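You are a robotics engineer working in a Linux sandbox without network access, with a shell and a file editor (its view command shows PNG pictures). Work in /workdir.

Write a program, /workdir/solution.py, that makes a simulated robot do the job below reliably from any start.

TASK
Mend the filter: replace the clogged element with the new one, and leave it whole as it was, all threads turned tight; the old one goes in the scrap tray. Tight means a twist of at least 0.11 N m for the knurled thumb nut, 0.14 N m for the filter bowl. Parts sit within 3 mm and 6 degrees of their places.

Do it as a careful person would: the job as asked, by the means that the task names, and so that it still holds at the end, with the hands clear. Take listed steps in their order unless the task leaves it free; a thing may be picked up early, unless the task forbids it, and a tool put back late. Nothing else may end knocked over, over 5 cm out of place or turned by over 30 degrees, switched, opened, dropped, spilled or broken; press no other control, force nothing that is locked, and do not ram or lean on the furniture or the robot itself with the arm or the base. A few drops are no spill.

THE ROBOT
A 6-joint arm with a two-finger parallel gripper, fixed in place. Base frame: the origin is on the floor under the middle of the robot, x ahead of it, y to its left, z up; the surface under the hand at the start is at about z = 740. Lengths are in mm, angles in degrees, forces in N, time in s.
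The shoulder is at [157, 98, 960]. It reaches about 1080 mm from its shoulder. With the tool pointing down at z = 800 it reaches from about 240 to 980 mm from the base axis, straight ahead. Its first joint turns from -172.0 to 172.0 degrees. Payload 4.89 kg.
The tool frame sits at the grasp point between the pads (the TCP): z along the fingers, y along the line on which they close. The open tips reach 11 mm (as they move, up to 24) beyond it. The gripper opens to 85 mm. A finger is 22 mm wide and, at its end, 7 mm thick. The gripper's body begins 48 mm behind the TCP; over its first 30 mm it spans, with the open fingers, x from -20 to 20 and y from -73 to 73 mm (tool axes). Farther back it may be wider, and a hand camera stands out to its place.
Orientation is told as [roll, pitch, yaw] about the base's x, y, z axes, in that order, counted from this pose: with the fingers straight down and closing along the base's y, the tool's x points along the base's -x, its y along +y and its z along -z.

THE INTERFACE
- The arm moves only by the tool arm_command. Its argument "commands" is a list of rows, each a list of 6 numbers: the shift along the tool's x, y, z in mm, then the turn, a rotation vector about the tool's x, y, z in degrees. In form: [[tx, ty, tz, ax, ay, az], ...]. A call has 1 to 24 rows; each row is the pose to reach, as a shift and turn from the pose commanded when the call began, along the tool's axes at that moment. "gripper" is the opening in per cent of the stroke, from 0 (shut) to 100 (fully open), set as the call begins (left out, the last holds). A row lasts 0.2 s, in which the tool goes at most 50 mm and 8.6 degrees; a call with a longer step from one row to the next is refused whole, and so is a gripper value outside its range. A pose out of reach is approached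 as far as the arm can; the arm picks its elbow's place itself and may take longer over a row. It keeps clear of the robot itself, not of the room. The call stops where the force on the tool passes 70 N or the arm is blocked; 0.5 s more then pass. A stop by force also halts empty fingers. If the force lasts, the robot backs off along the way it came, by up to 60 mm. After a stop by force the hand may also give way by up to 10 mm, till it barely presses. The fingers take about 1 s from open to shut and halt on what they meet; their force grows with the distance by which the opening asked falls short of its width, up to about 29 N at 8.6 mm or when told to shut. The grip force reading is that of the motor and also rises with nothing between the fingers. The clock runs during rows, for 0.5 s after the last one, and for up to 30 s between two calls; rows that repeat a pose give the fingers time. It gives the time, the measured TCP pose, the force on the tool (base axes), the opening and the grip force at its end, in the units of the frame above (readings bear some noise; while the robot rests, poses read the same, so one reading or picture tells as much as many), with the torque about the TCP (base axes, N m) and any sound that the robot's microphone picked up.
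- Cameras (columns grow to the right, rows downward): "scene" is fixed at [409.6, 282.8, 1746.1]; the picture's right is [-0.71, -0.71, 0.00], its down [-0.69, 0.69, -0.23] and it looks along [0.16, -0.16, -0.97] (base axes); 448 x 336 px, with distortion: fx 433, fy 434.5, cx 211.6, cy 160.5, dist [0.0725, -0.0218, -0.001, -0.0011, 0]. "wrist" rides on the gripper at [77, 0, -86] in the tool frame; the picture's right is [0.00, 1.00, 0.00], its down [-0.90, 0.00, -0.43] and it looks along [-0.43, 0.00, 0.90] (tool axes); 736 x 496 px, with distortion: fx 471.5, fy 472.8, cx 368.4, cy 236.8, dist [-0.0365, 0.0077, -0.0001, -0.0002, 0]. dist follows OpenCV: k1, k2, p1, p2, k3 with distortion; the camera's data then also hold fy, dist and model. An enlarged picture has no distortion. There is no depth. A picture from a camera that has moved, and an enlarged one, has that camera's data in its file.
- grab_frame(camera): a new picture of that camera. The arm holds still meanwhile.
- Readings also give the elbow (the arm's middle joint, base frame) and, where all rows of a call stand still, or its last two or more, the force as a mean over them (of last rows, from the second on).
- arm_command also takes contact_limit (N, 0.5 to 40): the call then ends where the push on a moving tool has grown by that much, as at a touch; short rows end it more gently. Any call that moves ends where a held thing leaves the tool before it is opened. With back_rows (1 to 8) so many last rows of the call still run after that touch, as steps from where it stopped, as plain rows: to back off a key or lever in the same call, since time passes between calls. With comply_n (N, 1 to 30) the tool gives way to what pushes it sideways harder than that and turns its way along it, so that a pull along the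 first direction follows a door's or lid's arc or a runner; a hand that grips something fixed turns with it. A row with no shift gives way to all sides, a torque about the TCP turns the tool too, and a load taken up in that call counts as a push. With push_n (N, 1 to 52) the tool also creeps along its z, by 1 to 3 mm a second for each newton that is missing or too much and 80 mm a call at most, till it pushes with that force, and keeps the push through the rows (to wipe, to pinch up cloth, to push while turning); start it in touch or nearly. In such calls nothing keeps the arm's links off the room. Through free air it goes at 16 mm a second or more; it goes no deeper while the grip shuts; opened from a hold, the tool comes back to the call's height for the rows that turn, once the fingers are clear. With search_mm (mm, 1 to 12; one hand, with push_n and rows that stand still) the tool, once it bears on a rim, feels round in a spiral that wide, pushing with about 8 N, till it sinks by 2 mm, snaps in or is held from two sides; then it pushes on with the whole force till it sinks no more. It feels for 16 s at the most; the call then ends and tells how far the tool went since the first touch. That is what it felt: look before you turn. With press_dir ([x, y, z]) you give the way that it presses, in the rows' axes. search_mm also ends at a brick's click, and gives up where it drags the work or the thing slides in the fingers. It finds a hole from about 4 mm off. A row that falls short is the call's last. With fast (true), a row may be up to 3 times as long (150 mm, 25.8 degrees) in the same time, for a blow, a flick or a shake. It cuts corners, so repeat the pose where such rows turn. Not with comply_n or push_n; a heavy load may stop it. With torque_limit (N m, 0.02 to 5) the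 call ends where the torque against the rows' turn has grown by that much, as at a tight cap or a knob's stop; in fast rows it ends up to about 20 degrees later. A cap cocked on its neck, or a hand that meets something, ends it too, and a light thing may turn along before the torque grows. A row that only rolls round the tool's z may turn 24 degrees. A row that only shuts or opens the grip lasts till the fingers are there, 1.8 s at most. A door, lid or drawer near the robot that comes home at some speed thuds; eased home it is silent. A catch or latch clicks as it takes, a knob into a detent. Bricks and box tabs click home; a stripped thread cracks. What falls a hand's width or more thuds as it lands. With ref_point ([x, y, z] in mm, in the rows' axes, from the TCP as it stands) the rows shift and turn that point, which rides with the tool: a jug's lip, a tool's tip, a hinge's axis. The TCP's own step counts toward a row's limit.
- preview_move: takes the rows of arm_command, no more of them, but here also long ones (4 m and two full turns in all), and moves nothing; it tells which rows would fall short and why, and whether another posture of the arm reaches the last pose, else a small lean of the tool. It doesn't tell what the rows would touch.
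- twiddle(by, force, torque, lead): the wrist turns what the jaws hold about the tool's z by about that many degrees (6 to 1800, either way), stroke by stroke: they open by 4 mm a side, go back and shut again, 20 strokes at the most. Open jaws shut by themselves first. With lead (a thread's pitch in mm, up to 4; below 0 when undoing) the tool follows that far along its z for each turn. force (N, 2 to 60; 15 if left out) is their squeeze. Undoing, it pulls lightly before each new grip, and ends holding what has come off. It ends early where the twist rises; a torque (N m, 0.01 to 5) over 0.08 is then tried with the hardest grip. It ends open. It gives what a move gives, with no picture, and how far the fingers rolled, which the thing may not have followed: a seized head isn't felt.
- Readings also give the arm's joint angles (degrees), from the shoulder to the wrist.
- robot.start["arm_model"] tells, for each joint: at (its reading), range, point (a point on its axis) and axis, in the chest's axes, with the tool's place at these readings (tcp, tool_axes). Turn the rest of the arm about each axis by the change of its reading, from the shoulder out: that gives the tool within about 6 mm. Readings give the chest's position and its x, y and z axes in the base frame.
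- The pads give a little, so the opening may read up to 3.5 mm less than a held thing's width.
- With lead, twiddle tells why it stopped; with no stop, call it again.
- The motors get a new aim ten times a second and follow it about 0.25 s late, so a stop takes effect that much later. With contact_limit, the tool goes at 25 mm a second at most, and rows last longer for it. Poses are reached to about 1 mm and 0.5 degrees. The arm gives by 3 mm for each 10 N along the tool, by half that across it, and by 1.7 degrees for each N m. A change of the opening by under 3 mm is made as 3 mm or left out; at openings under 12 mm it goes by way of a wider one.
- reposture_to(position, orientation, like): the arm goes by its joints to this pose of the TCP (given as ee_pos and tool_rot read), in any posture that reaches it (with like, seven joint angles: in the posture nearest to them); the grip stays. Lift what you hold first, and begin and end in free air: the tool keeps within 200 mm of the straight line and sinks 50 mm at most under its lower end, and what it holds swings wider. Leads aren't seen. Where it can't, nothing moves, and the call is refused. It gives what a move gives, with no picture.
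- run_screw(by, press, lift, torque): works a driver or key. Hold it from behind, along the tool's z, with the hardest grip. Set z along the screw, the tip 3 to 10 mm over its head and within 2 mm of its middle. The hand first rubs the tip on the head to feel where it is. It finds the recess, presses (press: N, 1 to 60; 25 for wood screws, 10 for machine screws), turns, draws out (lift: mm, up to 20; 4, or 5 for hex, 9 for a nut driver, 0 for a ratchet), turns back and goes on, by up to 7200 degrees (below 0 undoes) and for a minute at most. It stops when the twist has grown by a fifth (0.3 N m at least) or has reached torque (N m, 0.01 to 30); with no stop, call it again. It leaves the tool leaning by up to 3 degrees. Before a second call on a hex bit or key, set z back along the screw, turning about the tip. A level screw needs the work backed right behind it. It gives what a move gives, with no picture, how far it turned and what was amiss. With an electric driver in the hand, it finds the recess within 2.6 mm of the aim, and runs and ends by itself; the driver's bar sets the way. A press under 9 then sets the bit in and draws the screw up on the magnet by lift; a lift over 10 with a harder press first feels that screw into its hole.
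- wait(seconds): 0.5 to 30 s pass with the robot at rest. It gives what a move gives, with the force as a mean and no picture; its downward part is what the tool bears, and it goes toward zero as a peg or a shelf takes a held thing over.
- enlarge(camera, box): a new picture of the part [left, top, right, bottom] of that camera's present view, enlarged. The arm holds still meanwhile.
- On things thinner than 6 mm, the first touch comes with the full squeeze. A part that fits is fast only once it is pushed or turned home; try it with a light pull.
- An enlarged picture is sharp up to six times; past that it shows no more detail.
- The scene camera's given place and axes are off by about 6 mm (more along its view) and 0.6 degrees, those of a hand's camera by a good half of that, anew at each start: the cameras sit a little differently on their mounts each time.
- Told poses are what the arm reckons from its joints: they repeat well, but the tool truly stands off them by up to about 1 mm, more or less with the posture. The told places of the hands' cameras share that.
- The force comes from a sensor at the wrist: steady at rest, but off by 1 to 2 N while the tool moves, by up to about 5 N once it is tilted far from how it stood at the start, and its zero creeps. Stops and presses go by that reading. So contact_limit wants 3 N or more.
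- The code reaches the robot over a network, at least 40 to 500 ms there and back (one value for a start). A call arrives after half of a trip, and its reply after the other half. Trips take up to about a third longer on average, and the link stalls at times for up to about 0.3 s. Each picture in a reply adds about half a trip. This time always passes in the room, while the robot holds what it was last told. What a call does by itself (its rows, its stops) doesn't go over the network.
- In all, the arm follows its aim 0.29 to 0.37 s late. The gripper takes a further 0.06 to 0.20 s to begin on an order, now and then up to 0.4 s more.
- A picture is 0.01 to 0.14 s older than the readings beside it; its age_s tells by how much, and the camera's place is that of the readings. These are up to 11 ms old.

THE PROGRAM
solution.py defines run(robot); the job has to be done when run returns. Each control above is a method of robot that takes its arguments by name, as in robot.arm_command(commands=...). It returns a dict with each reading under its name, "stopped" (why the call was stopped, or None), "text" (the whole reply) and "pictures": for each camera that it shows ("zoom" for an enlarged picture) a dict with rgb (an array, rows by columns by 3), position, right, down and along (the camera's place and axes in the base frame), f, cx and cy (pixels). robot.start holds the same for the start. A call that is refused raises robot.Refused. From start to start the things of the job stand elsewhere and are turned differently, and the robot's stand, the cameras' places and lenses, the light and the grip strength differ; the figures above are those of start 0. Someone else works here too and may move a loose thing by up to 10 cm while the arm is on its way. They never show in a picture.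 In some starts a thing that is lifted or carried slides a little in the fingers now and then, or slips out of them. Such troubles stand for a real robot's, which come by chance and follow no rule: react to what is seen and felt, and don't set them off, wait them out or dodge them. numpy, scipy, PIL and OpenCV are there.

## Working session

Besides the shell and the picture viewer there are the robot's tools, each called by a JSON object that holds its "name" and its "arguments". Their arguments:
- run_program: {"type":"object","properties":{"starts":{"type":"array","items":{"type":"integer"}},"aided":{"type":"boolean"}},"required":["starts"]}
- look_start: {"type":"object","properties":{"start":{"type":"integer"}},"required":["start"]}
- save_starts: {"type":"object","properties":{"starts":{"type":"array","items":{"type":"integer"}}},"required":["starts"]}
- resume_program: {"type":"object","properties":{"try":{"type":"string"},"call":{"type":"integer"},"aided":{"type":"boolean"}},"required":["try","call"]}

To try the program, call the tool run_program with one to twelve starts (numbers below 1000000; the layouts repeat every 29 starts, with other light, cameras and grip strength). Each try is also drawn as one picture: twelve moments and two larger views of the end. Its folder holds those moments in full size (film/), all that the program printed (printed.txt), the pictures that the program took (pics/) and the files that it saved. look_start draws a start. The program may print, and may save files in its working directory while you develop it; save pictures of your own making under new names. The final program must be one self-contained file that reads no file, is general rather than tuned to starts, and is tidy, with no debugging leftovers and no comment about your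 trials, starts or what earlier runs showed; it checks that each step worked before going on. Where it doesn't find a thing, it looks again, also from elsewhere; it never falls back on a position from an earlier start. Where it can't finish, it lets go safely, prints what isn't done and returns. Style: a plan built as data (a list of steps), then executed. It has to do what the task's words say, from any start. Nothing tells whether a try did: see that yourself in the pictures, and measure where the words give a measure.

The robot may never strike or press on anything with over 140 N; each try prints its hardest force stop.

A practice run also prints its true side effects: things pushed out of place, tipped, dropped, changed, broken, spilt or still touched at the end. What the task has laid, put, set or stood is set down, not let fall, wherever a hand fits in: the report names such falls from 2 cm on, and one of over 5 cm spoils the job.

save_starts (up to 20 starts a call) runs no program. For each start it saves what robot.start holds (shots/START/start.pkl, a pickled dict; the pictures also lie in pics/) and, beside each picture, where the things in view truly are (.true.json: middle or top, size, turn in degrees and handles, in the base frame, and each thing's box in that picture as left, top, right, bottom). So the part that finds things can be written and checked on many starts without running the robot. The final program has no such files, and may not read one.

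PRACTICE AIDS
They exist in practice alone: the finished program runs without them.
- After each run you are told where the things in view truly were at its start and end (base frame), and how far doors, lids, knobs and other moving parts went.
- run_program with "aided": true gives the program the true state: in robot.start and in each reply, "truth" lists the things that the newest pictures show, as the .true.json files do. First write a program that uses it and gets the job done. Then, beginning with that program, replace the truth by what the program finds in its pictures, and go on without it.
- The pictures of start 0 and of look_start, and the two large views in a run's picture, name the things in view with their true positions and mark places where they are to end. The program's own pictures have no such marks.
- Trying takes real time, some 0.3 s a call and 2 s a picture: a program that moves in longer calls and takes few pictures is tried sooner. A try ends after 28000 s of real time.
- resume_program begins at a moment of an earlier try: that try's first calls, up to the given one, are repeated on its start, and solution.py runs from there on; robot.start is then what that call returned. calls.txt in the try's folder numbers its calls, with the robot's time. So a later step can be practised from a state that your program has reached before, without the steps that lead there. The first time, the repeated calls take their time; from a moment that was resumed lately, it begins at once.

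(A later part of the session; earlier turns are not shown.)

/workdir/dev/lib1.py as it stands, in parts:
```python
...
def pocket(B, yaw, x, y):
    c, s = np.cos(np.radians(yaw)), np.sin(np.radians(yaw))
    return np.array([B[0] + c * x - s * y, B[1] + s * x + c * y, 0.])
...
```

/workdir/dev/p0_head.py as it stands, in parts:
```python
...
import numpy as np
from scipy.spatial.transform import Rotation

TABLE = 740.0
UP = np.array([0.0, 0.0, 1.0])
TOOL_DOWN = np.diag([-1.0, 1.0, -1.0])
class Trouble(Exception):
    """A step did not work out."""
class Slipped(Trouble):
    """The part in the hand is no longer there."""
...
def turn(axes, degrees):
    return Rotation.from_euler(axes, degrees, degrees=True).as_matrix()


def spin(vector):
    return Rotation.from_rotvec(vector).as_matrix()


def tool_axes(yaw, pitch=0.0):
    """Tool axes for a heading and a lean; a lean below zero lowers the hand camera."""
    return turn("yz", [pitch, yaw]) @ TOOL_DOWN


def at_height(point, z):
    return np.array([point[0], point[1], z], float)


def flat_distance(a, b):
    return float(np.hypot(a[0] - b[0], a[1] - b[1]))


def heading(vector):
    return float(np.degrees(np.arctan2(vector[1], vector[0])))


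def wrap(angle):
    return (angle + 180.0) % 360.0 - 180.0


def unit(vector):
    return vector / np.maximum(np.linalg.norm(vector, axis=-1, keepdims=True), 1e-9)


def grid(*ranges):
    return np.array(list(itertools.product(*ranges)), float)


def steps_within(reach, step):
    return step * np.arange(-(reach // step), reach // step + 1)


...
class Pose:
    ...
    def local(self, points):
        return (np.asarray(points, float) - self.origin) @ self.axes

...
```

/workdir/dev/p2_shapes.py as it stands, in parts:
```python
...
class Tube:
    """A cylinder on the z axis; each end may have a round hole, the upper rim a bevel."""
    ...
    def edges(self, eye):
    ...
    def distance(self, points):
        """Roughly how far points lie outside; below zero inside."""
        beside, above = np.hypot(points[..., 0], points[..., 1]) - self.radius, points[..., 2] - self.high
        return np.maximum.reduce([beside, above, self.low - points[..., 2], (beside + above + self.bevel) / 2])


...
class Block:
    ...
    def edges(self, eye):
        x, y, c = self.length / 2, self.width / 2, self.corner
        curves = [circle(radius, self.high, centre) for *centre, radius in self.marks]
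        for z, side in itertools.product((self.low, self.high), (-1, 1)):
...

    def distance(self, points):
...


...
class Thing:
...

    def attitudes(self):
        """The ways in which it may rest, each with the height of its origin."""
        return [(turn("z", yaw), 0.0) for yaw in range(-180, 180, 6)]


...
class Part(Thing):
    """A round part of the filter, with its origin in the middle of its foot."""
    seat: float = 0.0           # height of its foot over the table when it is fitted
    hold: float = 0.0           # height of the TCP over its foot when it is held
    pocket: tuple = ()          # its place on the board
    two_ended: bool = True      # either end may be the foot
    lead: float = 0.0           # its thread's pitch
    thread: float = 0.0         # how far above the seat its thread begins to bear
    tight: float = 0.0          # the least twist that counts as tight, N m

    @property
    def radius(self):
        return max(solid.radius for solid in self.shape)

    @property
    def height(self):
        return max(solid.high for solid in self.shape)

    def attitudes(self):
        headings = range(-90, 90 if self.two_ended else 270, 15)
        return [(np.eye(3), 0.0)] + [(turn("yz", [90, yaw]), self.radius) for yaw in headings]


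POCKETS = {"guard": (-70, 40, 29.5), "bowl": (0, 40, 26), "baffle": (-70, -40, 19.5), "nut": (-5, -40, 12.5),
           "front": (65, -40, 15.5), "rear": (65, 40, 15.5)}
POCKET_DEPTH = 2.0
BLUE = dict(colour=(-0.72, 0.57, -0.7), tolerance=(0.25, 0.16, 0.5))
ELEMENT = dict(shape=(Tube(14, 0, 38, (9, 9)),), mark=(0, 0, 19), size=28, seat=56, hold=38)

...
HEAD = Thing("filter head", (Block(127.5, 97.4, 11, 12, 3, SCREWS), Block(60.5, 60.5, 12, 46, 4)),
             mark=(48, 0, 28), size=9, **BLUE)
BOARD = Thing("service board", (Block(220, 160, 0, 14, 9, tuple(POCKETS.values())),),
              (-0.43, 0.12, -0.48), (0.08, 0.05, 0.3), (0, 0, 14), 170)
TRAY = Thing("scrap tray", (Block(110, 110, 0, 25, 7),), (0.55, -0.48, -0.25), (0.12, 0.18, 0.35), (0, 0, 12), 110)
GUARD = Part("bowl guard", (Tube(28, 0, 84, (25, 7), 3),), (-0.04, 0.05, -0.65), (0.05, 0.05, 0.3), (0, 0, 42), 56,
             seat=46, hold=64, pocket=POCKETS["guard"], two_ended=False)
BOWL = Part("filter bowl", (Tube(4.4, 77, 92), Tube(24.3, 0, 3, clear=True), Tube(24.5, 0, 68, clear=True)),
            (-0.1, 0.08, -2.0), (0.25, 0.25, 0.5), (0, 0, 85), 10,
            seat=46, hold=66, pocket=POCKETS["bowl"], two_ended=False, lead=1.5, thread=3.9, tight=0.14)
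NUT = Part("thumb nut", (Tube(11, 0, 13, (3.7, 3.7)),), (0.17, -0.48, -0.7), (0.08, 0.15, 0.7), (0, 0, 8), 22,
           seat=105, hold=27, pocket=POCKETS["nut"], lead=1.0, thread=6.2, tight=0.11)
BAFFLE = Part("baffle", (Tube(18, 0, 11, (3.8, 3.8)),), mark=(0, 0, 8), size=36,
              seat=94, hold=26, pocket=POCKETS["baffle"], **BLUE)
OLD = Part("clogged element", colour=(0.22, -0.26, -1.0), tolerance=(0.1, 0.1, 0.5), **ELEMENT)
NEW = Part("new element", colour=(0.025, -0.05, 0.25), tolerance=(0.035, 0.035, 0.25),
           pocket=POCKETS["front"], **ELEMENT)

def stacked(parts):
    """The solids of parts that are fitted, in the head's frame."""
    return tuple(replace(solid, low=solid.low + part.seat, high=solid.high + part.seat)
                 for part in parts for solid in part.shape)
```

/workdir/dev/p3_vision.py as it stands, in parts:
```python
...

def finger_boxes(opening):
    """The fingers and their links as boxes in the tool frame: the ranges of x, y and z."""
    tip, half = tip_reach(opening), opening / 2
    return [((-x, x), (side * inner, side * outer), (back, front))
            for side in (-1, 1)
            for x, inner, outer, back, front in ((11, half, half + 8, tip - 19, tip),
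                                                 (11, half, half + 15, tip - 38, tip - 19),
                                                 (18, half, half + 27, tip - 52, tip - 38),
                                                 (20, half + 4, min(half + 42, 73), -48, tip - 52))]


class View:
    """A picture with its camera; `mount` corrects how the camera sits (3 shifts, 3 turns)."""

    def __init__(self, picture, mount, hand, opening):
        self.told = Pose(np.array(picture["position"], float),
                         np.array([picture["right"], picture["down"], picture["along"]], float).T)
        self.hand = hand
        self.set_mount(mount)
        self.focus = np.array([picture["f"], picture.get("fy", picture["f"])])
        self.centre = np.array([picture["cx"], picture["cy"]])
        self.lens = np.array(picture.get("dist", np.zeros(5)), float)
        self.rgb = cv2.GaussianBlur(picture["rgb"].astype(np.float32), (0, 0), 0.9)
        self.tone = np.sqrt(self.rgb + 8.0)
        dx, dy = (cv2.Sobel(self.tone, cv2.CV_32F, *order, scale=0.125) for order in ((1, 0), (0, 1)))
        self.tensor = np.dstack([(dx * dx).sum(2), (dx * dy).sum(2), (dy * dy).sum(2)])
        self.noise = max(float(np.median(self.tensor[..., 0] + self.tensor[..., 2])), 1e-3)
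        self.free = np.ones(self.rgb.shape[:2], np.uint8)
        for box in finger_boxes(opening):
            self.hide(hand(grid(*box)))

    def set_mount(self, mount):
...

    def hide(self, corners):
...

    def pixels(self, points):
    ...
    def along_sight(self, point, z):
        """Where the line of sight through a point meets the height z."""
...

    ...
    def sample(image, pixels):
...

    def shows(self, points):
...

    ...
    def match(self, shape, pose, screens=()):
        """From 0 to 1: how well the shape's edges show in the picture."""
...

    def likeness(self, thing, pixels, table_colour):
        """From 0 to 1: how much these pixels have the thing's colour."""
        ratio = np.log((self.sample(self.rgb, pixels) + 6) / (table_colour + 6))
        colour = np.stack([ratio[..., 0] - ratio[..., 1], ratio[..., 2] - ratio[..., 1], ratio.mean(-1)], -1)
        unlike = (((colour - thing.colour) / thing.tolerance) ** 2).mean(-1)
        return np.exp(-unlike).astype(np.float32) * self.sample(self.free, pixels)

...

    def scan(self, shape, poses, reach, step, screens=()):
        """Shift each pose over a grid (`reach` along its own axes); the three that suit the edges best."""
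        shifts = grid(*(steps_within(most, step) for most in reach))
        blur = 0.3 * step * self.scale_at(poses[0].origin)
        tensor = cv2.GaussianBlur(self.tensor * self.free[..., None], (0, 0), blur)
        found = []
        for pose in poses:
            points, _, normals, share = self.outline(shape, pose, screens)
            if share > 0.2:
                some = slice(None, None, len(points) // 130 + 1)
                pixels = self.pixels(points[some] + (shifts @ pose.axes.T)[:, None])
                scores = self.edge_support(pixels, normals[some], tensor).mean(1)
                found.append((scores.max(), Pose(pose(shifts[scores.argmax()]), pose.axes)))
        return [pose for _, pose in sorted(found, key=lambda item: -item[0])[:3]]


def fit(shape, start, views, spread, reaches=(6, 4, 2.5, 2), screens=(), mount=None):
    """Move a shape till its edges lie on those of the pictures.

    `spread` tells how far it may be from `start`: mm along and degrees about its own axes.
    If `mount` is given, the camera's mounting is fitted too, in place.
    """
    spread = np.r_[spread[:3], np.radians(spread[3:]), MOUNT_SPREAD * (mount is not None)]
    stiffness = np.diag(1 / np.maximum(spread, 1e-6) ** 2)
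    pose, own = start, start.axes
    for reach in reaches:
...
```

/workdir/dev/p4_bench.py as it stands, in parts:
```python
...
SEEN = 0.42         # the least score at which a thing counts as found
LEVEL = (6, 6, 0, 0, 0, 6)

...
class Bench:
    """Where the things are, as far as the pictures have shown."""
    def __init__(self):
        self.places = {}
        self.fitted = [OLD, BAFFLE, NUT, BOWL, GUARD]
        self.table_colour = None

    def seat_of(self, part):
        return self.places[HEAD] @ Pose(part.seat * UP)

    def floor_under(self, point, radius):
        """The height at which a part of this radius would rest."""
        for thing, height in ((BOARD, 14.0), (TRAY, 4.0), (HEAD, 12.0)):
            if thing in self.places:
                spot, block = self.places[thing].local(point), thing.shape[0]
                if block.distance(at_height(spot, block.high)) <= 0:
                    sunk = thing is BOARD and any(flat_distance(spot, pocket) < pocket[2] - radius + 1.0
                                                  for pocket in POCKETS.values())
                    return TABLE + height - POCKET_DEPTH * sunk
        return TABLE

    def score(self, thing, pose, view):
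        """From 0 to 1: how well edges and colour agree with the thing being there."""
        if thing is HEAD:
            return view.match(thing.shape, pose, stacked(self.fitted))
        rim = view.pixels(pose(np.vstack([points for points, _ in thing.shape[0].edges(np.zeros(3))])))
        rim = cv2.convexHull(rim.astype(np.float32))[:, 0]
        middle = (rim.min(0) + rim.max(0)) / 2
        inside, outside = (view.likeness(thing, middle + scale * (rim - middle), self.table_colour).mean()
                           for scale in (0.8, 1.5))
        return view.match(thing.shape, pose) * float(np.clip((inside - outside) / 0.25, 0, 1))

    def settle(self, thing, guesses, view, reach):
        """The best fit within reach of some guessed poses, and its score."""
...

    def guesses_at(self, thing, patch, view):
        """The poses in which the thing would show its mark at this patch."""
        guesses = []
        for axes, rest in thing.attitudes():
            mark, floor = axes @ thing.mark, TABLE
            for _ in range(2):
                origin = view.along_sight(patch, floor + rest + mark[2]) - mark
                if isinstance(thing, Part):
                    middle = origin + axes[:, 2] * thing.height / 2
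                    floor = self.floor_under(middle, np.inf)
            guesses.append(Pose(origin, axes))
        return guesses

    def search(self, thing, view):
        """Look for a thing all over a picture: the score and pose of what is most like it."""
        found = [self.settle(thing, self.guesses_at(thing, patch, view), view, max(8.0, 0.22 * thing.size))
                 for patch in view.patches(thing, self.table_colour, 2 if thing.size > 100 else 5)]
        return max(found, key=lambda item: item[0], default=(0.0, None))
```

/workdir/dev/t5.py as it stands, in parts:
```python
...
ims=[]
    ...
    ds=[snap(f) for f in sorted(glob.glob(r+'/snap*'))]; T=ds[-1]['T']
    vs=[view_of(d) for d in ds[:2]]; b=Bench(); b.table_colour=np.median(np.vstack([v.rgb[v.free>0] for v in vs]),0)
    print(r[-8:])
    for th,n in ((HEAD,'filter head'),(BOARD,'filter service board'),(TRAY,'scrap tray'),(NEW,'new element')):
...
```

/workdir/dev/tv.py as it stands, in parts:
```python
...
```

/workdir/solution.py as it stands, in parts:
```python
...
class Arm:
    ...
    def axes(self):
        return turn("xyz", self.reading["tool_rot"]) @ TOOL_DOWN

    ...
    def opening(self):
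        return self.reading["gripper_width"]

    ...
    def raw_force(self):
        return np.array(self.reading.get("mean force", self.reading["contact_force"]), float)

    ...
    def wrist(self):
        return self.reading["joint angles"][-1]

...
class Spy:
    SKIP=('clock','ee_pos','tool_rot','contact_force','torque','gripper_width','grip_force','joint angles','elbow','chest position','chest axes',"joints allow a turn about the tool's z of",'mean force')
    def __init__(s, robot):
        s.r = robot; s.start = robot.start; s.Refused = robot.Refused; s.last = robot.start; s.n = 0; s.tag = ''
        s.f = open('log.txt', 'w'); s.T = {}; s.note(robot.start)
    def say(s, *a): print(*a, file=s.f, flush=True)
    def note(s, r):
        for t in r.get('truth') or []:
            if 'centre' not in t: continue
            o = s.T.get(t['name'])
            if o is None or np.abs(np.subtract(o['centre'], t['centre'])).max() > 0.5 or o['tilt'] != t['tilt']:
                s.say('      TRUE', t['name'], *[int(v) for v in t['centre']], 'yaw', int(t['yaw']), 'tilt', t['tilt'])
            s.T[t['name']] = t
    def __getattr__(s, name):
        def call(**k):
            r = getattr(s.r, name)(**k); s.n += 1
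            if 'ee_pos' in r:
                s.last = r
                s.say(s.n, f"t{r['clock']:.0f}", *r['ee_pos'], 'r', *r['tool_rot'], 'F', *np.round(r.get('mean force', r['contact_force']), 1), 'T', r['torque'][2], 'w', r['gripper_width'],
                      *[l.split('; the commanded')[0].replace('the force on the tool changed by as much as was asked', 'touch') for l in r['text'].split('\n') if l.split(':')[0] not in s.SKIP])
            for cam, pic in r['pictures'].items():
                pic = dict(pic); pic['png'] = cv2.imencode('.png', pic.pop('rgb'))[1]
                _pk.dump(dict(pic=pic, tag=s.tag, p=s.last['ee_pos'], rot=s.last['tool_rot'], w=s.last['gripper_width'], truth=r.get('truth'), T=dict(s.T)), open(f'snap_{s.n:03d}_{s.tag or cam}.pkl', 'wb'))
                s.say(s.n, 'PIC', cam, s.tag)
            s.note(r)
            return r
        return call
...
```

View /workdir/pics/m.png

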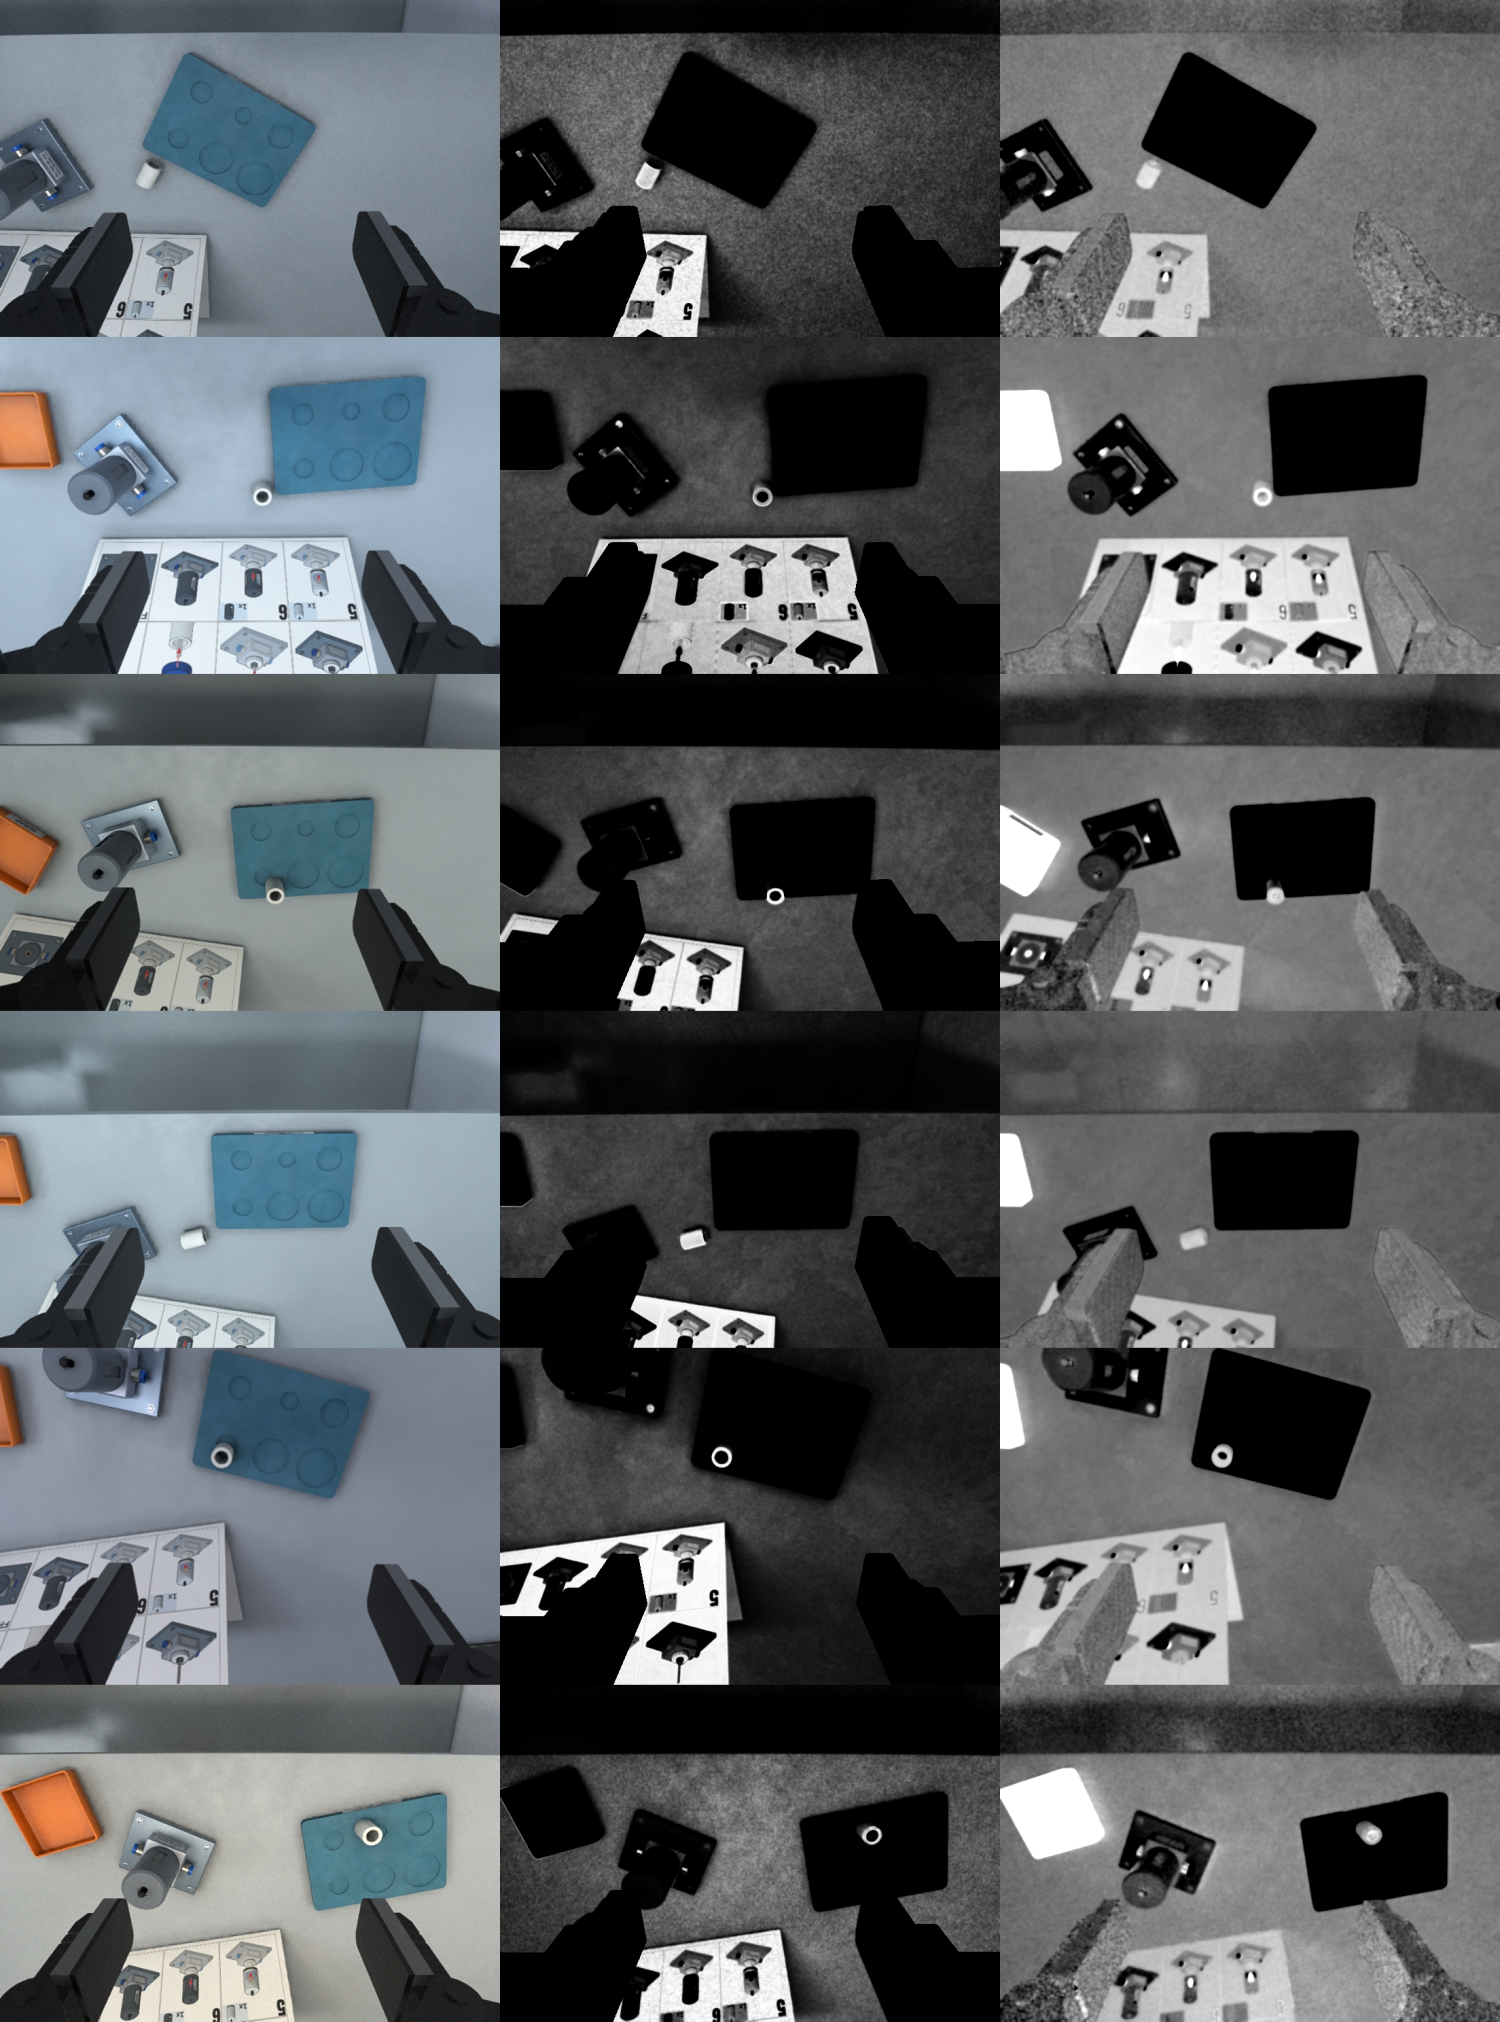

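```bash
cd /workdir/dev; python - <<'E'
s=open('p3_vision.py').read()
old=s[s.index('        unlike = ('):s.index('    def scan')]
new='''        unlike = (((colour - thing.colour) / thing.tolerance) ** 2).sum(-1)
        return np.exp(-unlike / 2).astype(np.float32) * self.sample(self.free, pixels)

    def plan(self, z, cells=200):
        """A level grid of points over what the picture shows, and its spacing."""
        middle = self.along_sight(self.camera([0, 0, 1]), z)
        spacing = 0.9 * np.linalg.norm(middle - self.camera.origin) / cells
        steps = spacing * np.arange(-cells, cells + 1)
        return middle + np.stack(np.broadcast_arrays(steps[:, None], steps, 0.0), -1), spacing

    def patches(self, thing, table_colour):
        """Places that have the colour of the thing's mark, the most distinct first."""
        plan, spacing = self.plan(TABLE + 20, 200 if thing.size < 50 else 70)
        likeness = self.likeness(thing, self.pixels(plan), table_colour)
        blur = thing.size / spacing / 3
        peaks = cv2.GaussianBlur(likeness, (0, 0), blur) - cv2.GaussianBlur(likeness, (0, 0), 3 * blur)
        tops = (peaks >= cv2.dilate(peaks, np.ones((2 * int(2 * blur) + 1,) * 2))) & (peaks > 0.03)
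        return plan[tops][np.argsort(-peaks[tops])]

'''
s=s.replace(old,new); open('p3_vision.py','w').write(s)
s=open('p2_shapes.py').read()
s=s.replace('colour=(0.025, -0.05, 0.25), tolerance=(0.035, 0.035, 0.25)','colour=(0.025, -0.05, 0.2), tolerance=(0.03, 0.028, 0.3)')
open('p2_shapes.py','w').write(s)
s=open('p4_bench.py').read()
s=s.replace('''        self.table_colour = None
''','''        self.table_colour = None
        self.leaflet = None

    def take_in(self, views):
        """Learn the table's colour and the ground that the leaflet covers: the one large white area."""
        self.table_colour = np.median(np.vstack([view.rgb[view.free > 0] for view in views]), 0)
        paper = []
        for view in views:
            plan, spacing = view.plan(TABLE)
            white = cv2.blur(view.likeness(NEW, view.pixels(plan), self.table_colour), (3, 3)) > 0.5
            _, labels, stats, _ = cv2.connectedComponentsWithStats(white.astype(np.uint8))
            paper.append(plan[white & (stats[labels, cv2.CC_STAT_AREA] * spacing ** 2 > 3500)][:, :2])
        paper = np.vstack(paper)
        self.leaflet = ConvexHull(paper).equations if len(paper) else np.array([[0.0, 0.0, 1e3]])

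    def off_leaflet(self, points):
        """How far points lie off the leaflet, which leans back from the edge of its ground."""
        beside = (points[:, :2] @ self.leaflet[:, :2].T + self.leaflet[:, 2]).max(1)
        return 0.94 * beside + 0.33 * (points[:, 2] - TABLE)
''')
old=s[s.index('        found = [self.settle(thing, self.guesses_at'):s.index('        return max(found, key=lambda item: item[0], default')]
s=s.replace(old,'''        patches = view.patches(thing, self.table_colour)
        patches = patches[self.off_leaflet(patches) > 12][:2 if thing.size > 100 else 5]
        found = [self.settle(thing, self.guesses_at(thing, patch, view), view, max(10.0, 0.22 * thing.size))
                 for patch in patches]
''')
open('p4_bench.py','w').write(s)
s=open('p0_head.py').read()
s=s.replace('from scipy.spatial.transform','from scipy.spatial import ConvexHull\nfrom scipy.spatial.transform'); open('p0_head.py','w').write(s)
s=open('t5.py').read()
s=s.replace("b.table_colour=np.median(np.vstack([v.rgb[v.free>0] for v in vs]),0)","b.take_in(vs)").replace("print(r[-8:])","print(r[-8:], 'leaflet from head', b.off_leaflet(np.array([at_height(T['filter head']['centre'],740)])).round())")
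open('t5.py','w').write(s)
E
python t5.py
```

```text
4_start0 leaflet from head [119.]
    er head [(0.81, ([0, -4], 0, -1)), (0.75, ([-4, -1], 0, 179))] 0.8
    e board [(0.09, ([-27, -43], 0, -91)), (0.71, ([-1, -3], 0, 0))] 0.4
    ap tray [(0.97, ([-1, -1], 0, 90)), (0.0, None)] 0.1
    element [(0.15, ([160, -30, -19], 90, 115)), (0.97, ([1, -2, 0], 0, 107))] 0.5
5_start1 leaflet from head [180.]
    er head [(0.74, ([0, 3], 0, 0)), (0.78, ([-2, 3], 0, 180))] 0.7
    e board [(0.02, ([35, -15], 0, 93)), (0.73, ([-1, 2], 0, 0))] 0.4
    ap tray [(0.84, ([-1, 8], 0, -90)), (0.01, ([1, 15], 0, 83))] 0.2
    element [(0.17, ([-32, -332, -19], 90, -102)), (0.97, ([-1, 2, 0], 0, -15))] 0.5
_start10 leaflet from head [168.]
    er head [(0.7, ([-1, -2], 0, 0)), (0.72, ([0, -4], 0, 180))] 0.7
    e board [(0.0, None), (0.68, ([-1, -2], 0, 0))] 0.2
    ap tray [(0.9, ([-3, -1], 0, -178)), (0.92, ([-1, -1], 0, -180))] 0.2
    element [(0.47, ([47, -218, -19], 90, -120)), (0.96, ([-1, -2, 0], 0, -86))] 0.4
_start13 leaflet from head [117.]
    er head [(0.79, ([-1, -4], 0, 0)), (0.66, ([-1, -6], 0, 1))] 0.8
    e board [(0.7, ([-3, -4], 0, 1)), (0.7, ([-1, -4], 0, 1))] 0.3
    ap tray [(0.9, ([-1, -4], 0, -91)), (0.0, None)] 0.1
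    element [(0.76, ([-2, -4, 0], 90, -93)), (0.75, ([0, -4, 0], 90, -91))] 0.4
_start14 leaflet from head [231.]
    er head [(0.87, ([1, 3], 0, 0)), (0.85, ([-1, 0], 0, 180))] 0.5
    e board [(0.09, ([-33, -39], 0, -82)), (0.79, ([-1, 0], 0, 0))] 0.3
    ap tray [(0.97, ([-1, 1], 0, 93)), (0.01, ([-2, 19], 0, -90))] 0.2
    element [(0.98, ([2, 4, 0], 0, -148)), (0.97, ([0, 0, 0], 0, -148))] 0.4
_start15 leaflet from head [120.]
    er head [(0.81, ([0, 4], 0, 1)), (0.78, ([2, 5], 0, 1))] 0.7
    e board [(0.0, None), (0.85, ([0, 2], 0, 1))] 0.2
    ap tray [(0.93, ([3, 2], 0, -87)), (0.97, ([4, 7], 0, 0))] 0.2
    element [(0.31, ([-1, 2, 0], 0, -25)), (0.8, ([0, 4, 0], 0, -25))] 0.4
_start17 leaflet from head [177.]
    er head [(0.78, ([-8, 1], 0, 180)), (0.77, ([-6, 4], 0, 180))] 1.1
    e board [(0.7, ([-10, -4], 0, 0)), (0.72, ([-9, 0], 0, 1))] 0.3
    ap tray [(0.92, ([-10, 2], 0, -91)), (0.0, None)] 0.1
    element [(0.67, ([-7, -4, 0], 90, -87)), (0.85, ([-6, 2, 0], 90, -91))] 0.4
_start21 leaflet from head [208.]
    er head [(0.82, ([4, 3], 0, 1)), (0.82, ([5, 2], 0, -179))] 0.5
    e board [(0.13, ([-20, -123], 0, -133)), (0.85, ([4, 2], 0, 0))] 0.4
    ap tray [(0.95, ([2, 1], 0, -92)), (0.97, ([5, 4], 0, 91))] 0.2
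    element [(0.32, ([55, -191, 0], 90, -92)), (0.86, ([4, 2, 0], 90, -90))] 0.4
_start24 leaflet from head [129.]
    er head [(0.76, ([3, 2], 0, 0)), (0.8, ([3, 0], 0, 0))] 0.7
    e board [(0.1, ([24, -30], 0, 95)), (0.79, ([2, 1], 0, 0))] 0.3
    ap tray [(0.97, ([-1, 1], 0, 0)), (0.97, ([0, 0], 0, -90))] 0.2
    element [(0.41, ([4, 1, 0], 90, -103)), (0.74, ([3, 2, 0], 90, -90))] 0.4
5_start3 leaflet from head [104.]
    er head [(0.79, ([-2, 3], 0, 1)), (0.0, None)] 0.4
    e board [(0.26, ([-33, -23], 0, 90)), (0.83, ([-2, 3], 0, 0))] 0.3
    ap tray [(0.95, ([-5, 1], 0, 0)), (0.62, ([-3, 18], 0, 90))] 0.2
    element [(0.53, ([-9, 22, 0], 90, -68)), (0.64, ([-4, 2, 0], 90, -101))] 0.3
5_start4 leaflet from head [174.]
    er head [(0.79, ([2, -3], 0, 0)), (0.83, ([-1, -1], 0, 180))] 0.7
    e board [(0.16, ([31, -42], 0, 90)), (0.79, ([-1, -3], 0, 0))] 0.3
    ap tray [(0.93, ([-2, 0], 0, 2)), (0.07, ([-6, 3], 0, -179))] 0.2
    element [(0.19, ([-66, -339, -19], 90, 114)), (0.94, ([7, -2, -14], 0, -162))] 0.4
5_start7 leaflet from head [121.]
    er head [(0.86, ([1, 0], 0, -1)), (0.76, ([1, -1], 0, 180))] 0.6
    e board [(0.77, ([1, 0], 0, 1)), (0.79, ([1, 0], 0, 1))] 0.3
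    ap tray [(0.93, ([0, 2], 0, -90)), (0.0, None)] 0.1
    element [(0.98, ([1, -1, 0], 0, -46)), (0.97, ([0, -1, 0], 0, -46))] 0.4
5_start9 leaflet from head [186.]
    er head [(0.83, ([1, 2], 0, -1)), (0.86, ([-1, 2], 0, 179))] 0.4
    e board [(0.0, None), (0.77, ([0, 2], 0, 0))] 0.2
    ap tray [(0.96, ([1, 2], 0, 90)), (0.14, ([-6, 2], 0, 89))] 0.2
    element [(0.27, ([12, -279, 0], 90, 90)), (0.83, ([-1, 2, 0], 90, 89))] 0.4
```

```bash
cd /workdir/dev; cat > p1_arm.py <<'E'


# ---------------------------------------------------------------- the arm

STROKE = 85.0
GIVE = np.array([0.15, 0.15, 0.3])          # mm per newton, tool axes
MAX_ROWS = 24
WRIST_END = 160.0                           # how far the last joint is rolled either way
WRIST_BACK = 242.0                          # from the TCP back to the wrist's middle
SWING_CENTRE = np.array([60.0, 0.0, 960.0])
WRIST_REACH = 905.0


def tip_reach(opening):
    """How far the fingertips stand beyond the TCP."""
    return float(np.interp(opening, [0, 22, 28, 36, 46, 56, 70, 85],
                           [23.8, 24.1, 23.7, 23.0, 21.7, 19.8, 16.3, 11.0]))


def finger_boxes(opening):
    """The fingers and their links as boxes in the tool frame: the ranges of x, y and z."""
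    tip, half = tip_reach(opening), opening / 2
    return [((-x, x), (side * inner, side * outer), (back, front))
            for side in (-1, 1)
            for x, inner, outer, back, front in ((11, half, half + 8, tip - 19, tip),
                                                 (11, half, half + 15, tip - 38, tip - 19),
                                                 (18, half, half + 27, tip - 52, tip - 38),
                                                 (20, half + 4, min(half + 42, 73), -48, tip - 52))]


def hand_points(opening):
    """Points that fill the fingers, the gripper's body, its camera and the wrist, in the tool frame."""
    half = min(opening / 2 + 42, 73)
    boxes = finger_boxes(opening) + [((-20, 20), (-half, half), (-78, -48)), ((-38, 38), (-38, 38), (-150, -78)),
                                     ((55, 98), (-30, 30), (-110, -72)), ((-50, 50), (-50, 50), (-290, -150))]
    return np.vstack([grid(*(np.linspace(a, b, 2 + int(abs(b - a) / 14)) for a, b in box)) for box in boxes])


def spare_reach(hand):
    return WRIST_REACH - float(np.linalg.norm(hand([0, 0, -WRIST_BACK]) - SWING_CENTRE))


@dataclass
class Aim:
    """A pose of the tool, as the moves take it."""
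    point: np.ndarray
    yaw: float = 0.0
    pitch: float = 0.0

    @property
    def hand(self):
        return Pose(self.point, tool_axes(self.yaw, self.pitch))

    def at(self, z):
        return replace(self, point=at_height(self.point, z))

    def raised(self, rise):
        return self.at(self.point[2] + rise)

    def within_reach(self):
        """The same pose, drawn toward the robot if it has to be."""
        inward = unit(at_height(SWING_CENTRE - self.point, 0))
        return replace(self, point=self.point + 1.15 * max(0.0, -spare_reach(self.hand)) * inward)


class Arm:
    """Absolute moves on top of arm_command, which takes steps from the commanded pose."""

    def __init__(self, robot):
        self.robot = robot
        self.reading = robot.start
        self.held_width = None
        self.tare()
        self.commanded = self.hand

    @property
    def hand(self):
        return Pose(np.array(self.reading["ee_pos"], float), turn("xyz", self.reading["tool_rot"]) @ TOOL_DOWN)

    @property
    def opening(self):
        return self.reading["gripper_width"]

    @property
    def raw_force(self):
        return np.array(self.reading.get("mean force", self.reading["contact_force"]), float)

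    @property
    def force(self):
        return self.raw_force - self.zero

    @property
    def twist(self):
        return self.reading["torque"][2]

    @property
    def wrist(self):
        return self.reading["joint angles"][-1]

    @property
    def aim(self):
        """The commanded pose; its heading counts on past half a turn, as the wrist joint does."""
        rough = self.reading["joint angles"][0] - self.wrist
        yaw = rough + wrap(heading(self.commanded.axes[:, 1]) - 90.0 - rough)
        along = turn("z", -yaw) @ self.commanded.axis
        return Aim(self.commanded.origin, yaw, float(np.degrees(np.arctan2(-along[0], -along[2]))))

    def yaw_for_wrist(self, point, wrist):
        """About which heading the tool has at `point` when the wrist joint stands at this angle."""
        swing = wrap(heading(point - SWING_CENTRE) - heading(self.hand.origin - SWING_CENTRE))
        return self.reading["joint angles"][0] + swing - wrist

    def tare(self):
        self.zero = self.raw_force

    def send(self, rows, opening=None, **options):
        """Run rows and keep track of the commanded pose. True if something stopped them."""
        if opening is not None:
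            options["gripper"] = float(np.clip(100.0 * opening / STROKE, 0, 100))
            self.held_width = None if opening else self.held_width
        rows = np.array(rows, float)
        self.reading = self.robot.arm_command(commands=rows.tolist(), **options)
        stopped, hand = self.reading["stopped"], self.hand
        asked = self.commanded @ Pose(rows[-1, :3], spin(np.radians(rows[-1, 3:])))
        load = self.force @ hand.axes
        loaded = np.linalg.norm(load) > 1.5 and hand.axis[2] < -0.99
        felt = hand(-GIVE * load * loaded)
        trust = 1.0 if stopped or "push_n" in options or np.linalg.norm(felt - asked.origin) > 3 else 0.5
        lag = Rotation.from_matrix(asked.axes.T @ hand.axes).as_rotvec()
        self.commanded = Pose(asked.origin + trust * (felt - asked.origin), asked.axes @ spin(trust * lag))
        if self.held_width and (self.opening < self.held_width - 6.0 or "left the tool" in (stopped or "")):
            self.held_width = None
            raise Slipped("it slipped out of the fingers")
        return bool(stopped)

    def move(self, goal, step=45.0, rest=0, **options):
        """Go straight to a pose, in rows of at most `step` mm. True if something stopped it."""
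        while True:
            start = self.aim
            shift, swing, lean = goal.point - start.point, goal.yaw - start.yaw, goal.pitch - start.pitch
            count = int(np.ceil(max(np.linalg.norm(shift) / step, np.hypot(swing, lean) / 7.8, 1)))
            rows = []
            for share in np.arange(1, min(count, MAX_ROWS - rest) + 1) / count:
                aim = Aim(start.point + share * shift, start.yaw + share * swing, start.pitch + share * lean)
                row = self.commanded.inverse @ aim.hand
                rows.append([*row.origin, *Rotation.from_matrix(row.axes).as_rotvec(degrees=True)])
            last = len(rows) == count
            stopped = self.send(rows + rows[-1:] * rest * last, **options)
            if stopped or last:
                return stopped

    def grip(self, opening):
        self.send([[0] * 6], opening=opening)

    def roll(self, degrees, lead=0.0, step=23.0, about=(0.0, 0.0), **options):
        """Turn about a line along the tool (above zero: anticlockwise from above), as on a thread."""
        about = at_height(about, 0)
        count = int(np.ceil(max(abs(degrees) / step, 1)))
        for done in range(0, count, MAX_ROWS - 1):
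            angles = degrees / count * np.arange(1, min(count - done, MAX_ROWS - 1) + 1)
            rows = [[*(about - turn("z", -angle) @ about - lead * angle / 360 * UP), 0, 0, -angle] for angle in angles]
            if self.send([[0] * 6] * ("opening" in options and not done) + rows, **options):
                return True
        return False
E
python - <<'E'
s=open('p3_vision.py').read()
s=s.replace(s[s.index('def finger_boxes'):s.index('class View')],'')
s=s.replace('''    def __init__(self, picture, mount, hand, opening):
        self.told = Pose(np.array(picture["position"], float),
                         np.array([picture["right"], picture["down"], picture["along"]], float).T)
''','''    def __init__(self, picture, mount, hand, opening):
        self.told = camera_pose(picture)
''').replace('''class View:''','''def camera_pose(picture):
    return Pose(np.array(picture["position"], float),
                np.array([picture["right"], picture["down"], picture["along"]], float).T)


class View:''')
open('p3_vision.py','w').write(s)
s=open('p2_shapes.py').read()
s=s.replace('''    def attitudes(self):
        headings =''','''    @property
    def gape(self):
        """The opening with which the fingers go round it."""
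        return 2 * self.radius + 14

    def attitudes(self):
        headings =''')
s=s.replace('''

def stacked(parts):''','''

def rims(shape):
    return np.vstack([points for solid in shape for points, _ in solid.edges(np.zeros(3))])


def stacked(parts):''')
s=s.replace('''ELEMENT = dict(''','''ROD = Tube(3, 46, 112)
ELEMENT = dict(''')
open('p2_shapes.py','w').write(s)

s=open('p4_bench.py').read()
s=s.replace("view.pixels(pose(np.vstack([points for points, _ in thing.shape[0].edges(np.zeros(3))])))","view.pixels(pose(rims(thing.shape[:1])))")
old=s[s.index('    def guesses_at'):s.index('    def search')]
new='''    def guesses_at(self, thing, patch, view):
        """The poses in which the thing would show its mark at this patch."""
        floors, middle = {TABLE}, 0 * UP
        if isinstance(thing, Part):
            floors = {self.floor_under(patch + offset, np.inf) for offset in grid((-15, 0, 15), (-15, 0, 15), (0,))}
        return [Pose(view.along_sight(patch, floor + rest + (axes @ thing.mark)[2]) - axes @ thing.mark, axes)
                for floor in floors for axes, rest in thing.attitudes()]

'''
s=s.replace(old,new.replace("floors, middle = {TABLE}, 0 * UP","floors = {TABLE}"))
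s+='''
    def sight(self, thing, view, least=SEEN):
        """Update a thing's place from a picture: where it was last, else anywhere. True if it shows."""
        score, pose = self.settle(thing, [self.places[thing]], view, 5.0) if thing in self.places else (0.0, None)
        if score < SURE:
            other_score, other_pose = self.search(thing, view)
            if other_score > score + 0.08:
                score, pose = other_score, other_pose
        if score >= least:
            self.places[thing] = pose
        return score >= least

    def loose_parts(self):
        return [thing for thing in self.places if isinstance(thing, Part)]

    def room(self, points, ignored):
        """How near points come to anything. Flat ground counts as farther, since fingers work close to it."""
        gaps = [points[:, 2] - TABLE + FLAT, self.off_leaflet(points)]
        for thing, pose in self.places.items():
            if thing is not ignored:
                shape = thing.shape + (ROD, *stacked(self.fitted)) * (thing is HEAD)
                gaps += [solid.distance(pose.local(points)) + FLAT * (solid.high < 15 and thing in (HEAD, BOARD))
                         for solid in shape]
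        return float(np.min(gaps))

    def spots(self, part):
        """Where a part might be stood: its own pocket first, then the others, then the table by the tray."""
        board, tray = self.places[BOARD], self.places[TRAY]
        pockets = sorted(POCKETS.values(), key=lambda pocket: (pocket != part.pocket, pocket[2]))
        spots = [board(at_height(pocket, 0)) for pocket in pockets if abs(pocket[2] - part.radius - 0.25) > 1.0]
        away = unit(tray.origin - self.places[HEAD].origin) * [0, 1, 0]
        spots += [tray.origin + distance * unit(away) for distance in (140, 230)]
        return [at_height(spot, self.floor_under(spot, part.radius)) for spot in spots]
'''
s=s.replace('''LEVEL = (''','''SURE = 0.6          # the score above which nothing better is sought
FLAT = 8.0
LEVEL = (''')
open('p4_bench.py','w').write(s)
E
cat > p5_job.py <<'E'


# ---------------------------------------------------------------- the work

CRUISE = TABLE + 153            # the hand and its load pass over everything at this height
AMPLE = 10.0                    # room beyond this does not count in choosing a pose
YAWS = np.arange(-150.0, 151.0, 10.0)
LOOKOUTS = [Aim(np.array([x, y, z], float), yaw, 5) for x, y, z, yaw in (
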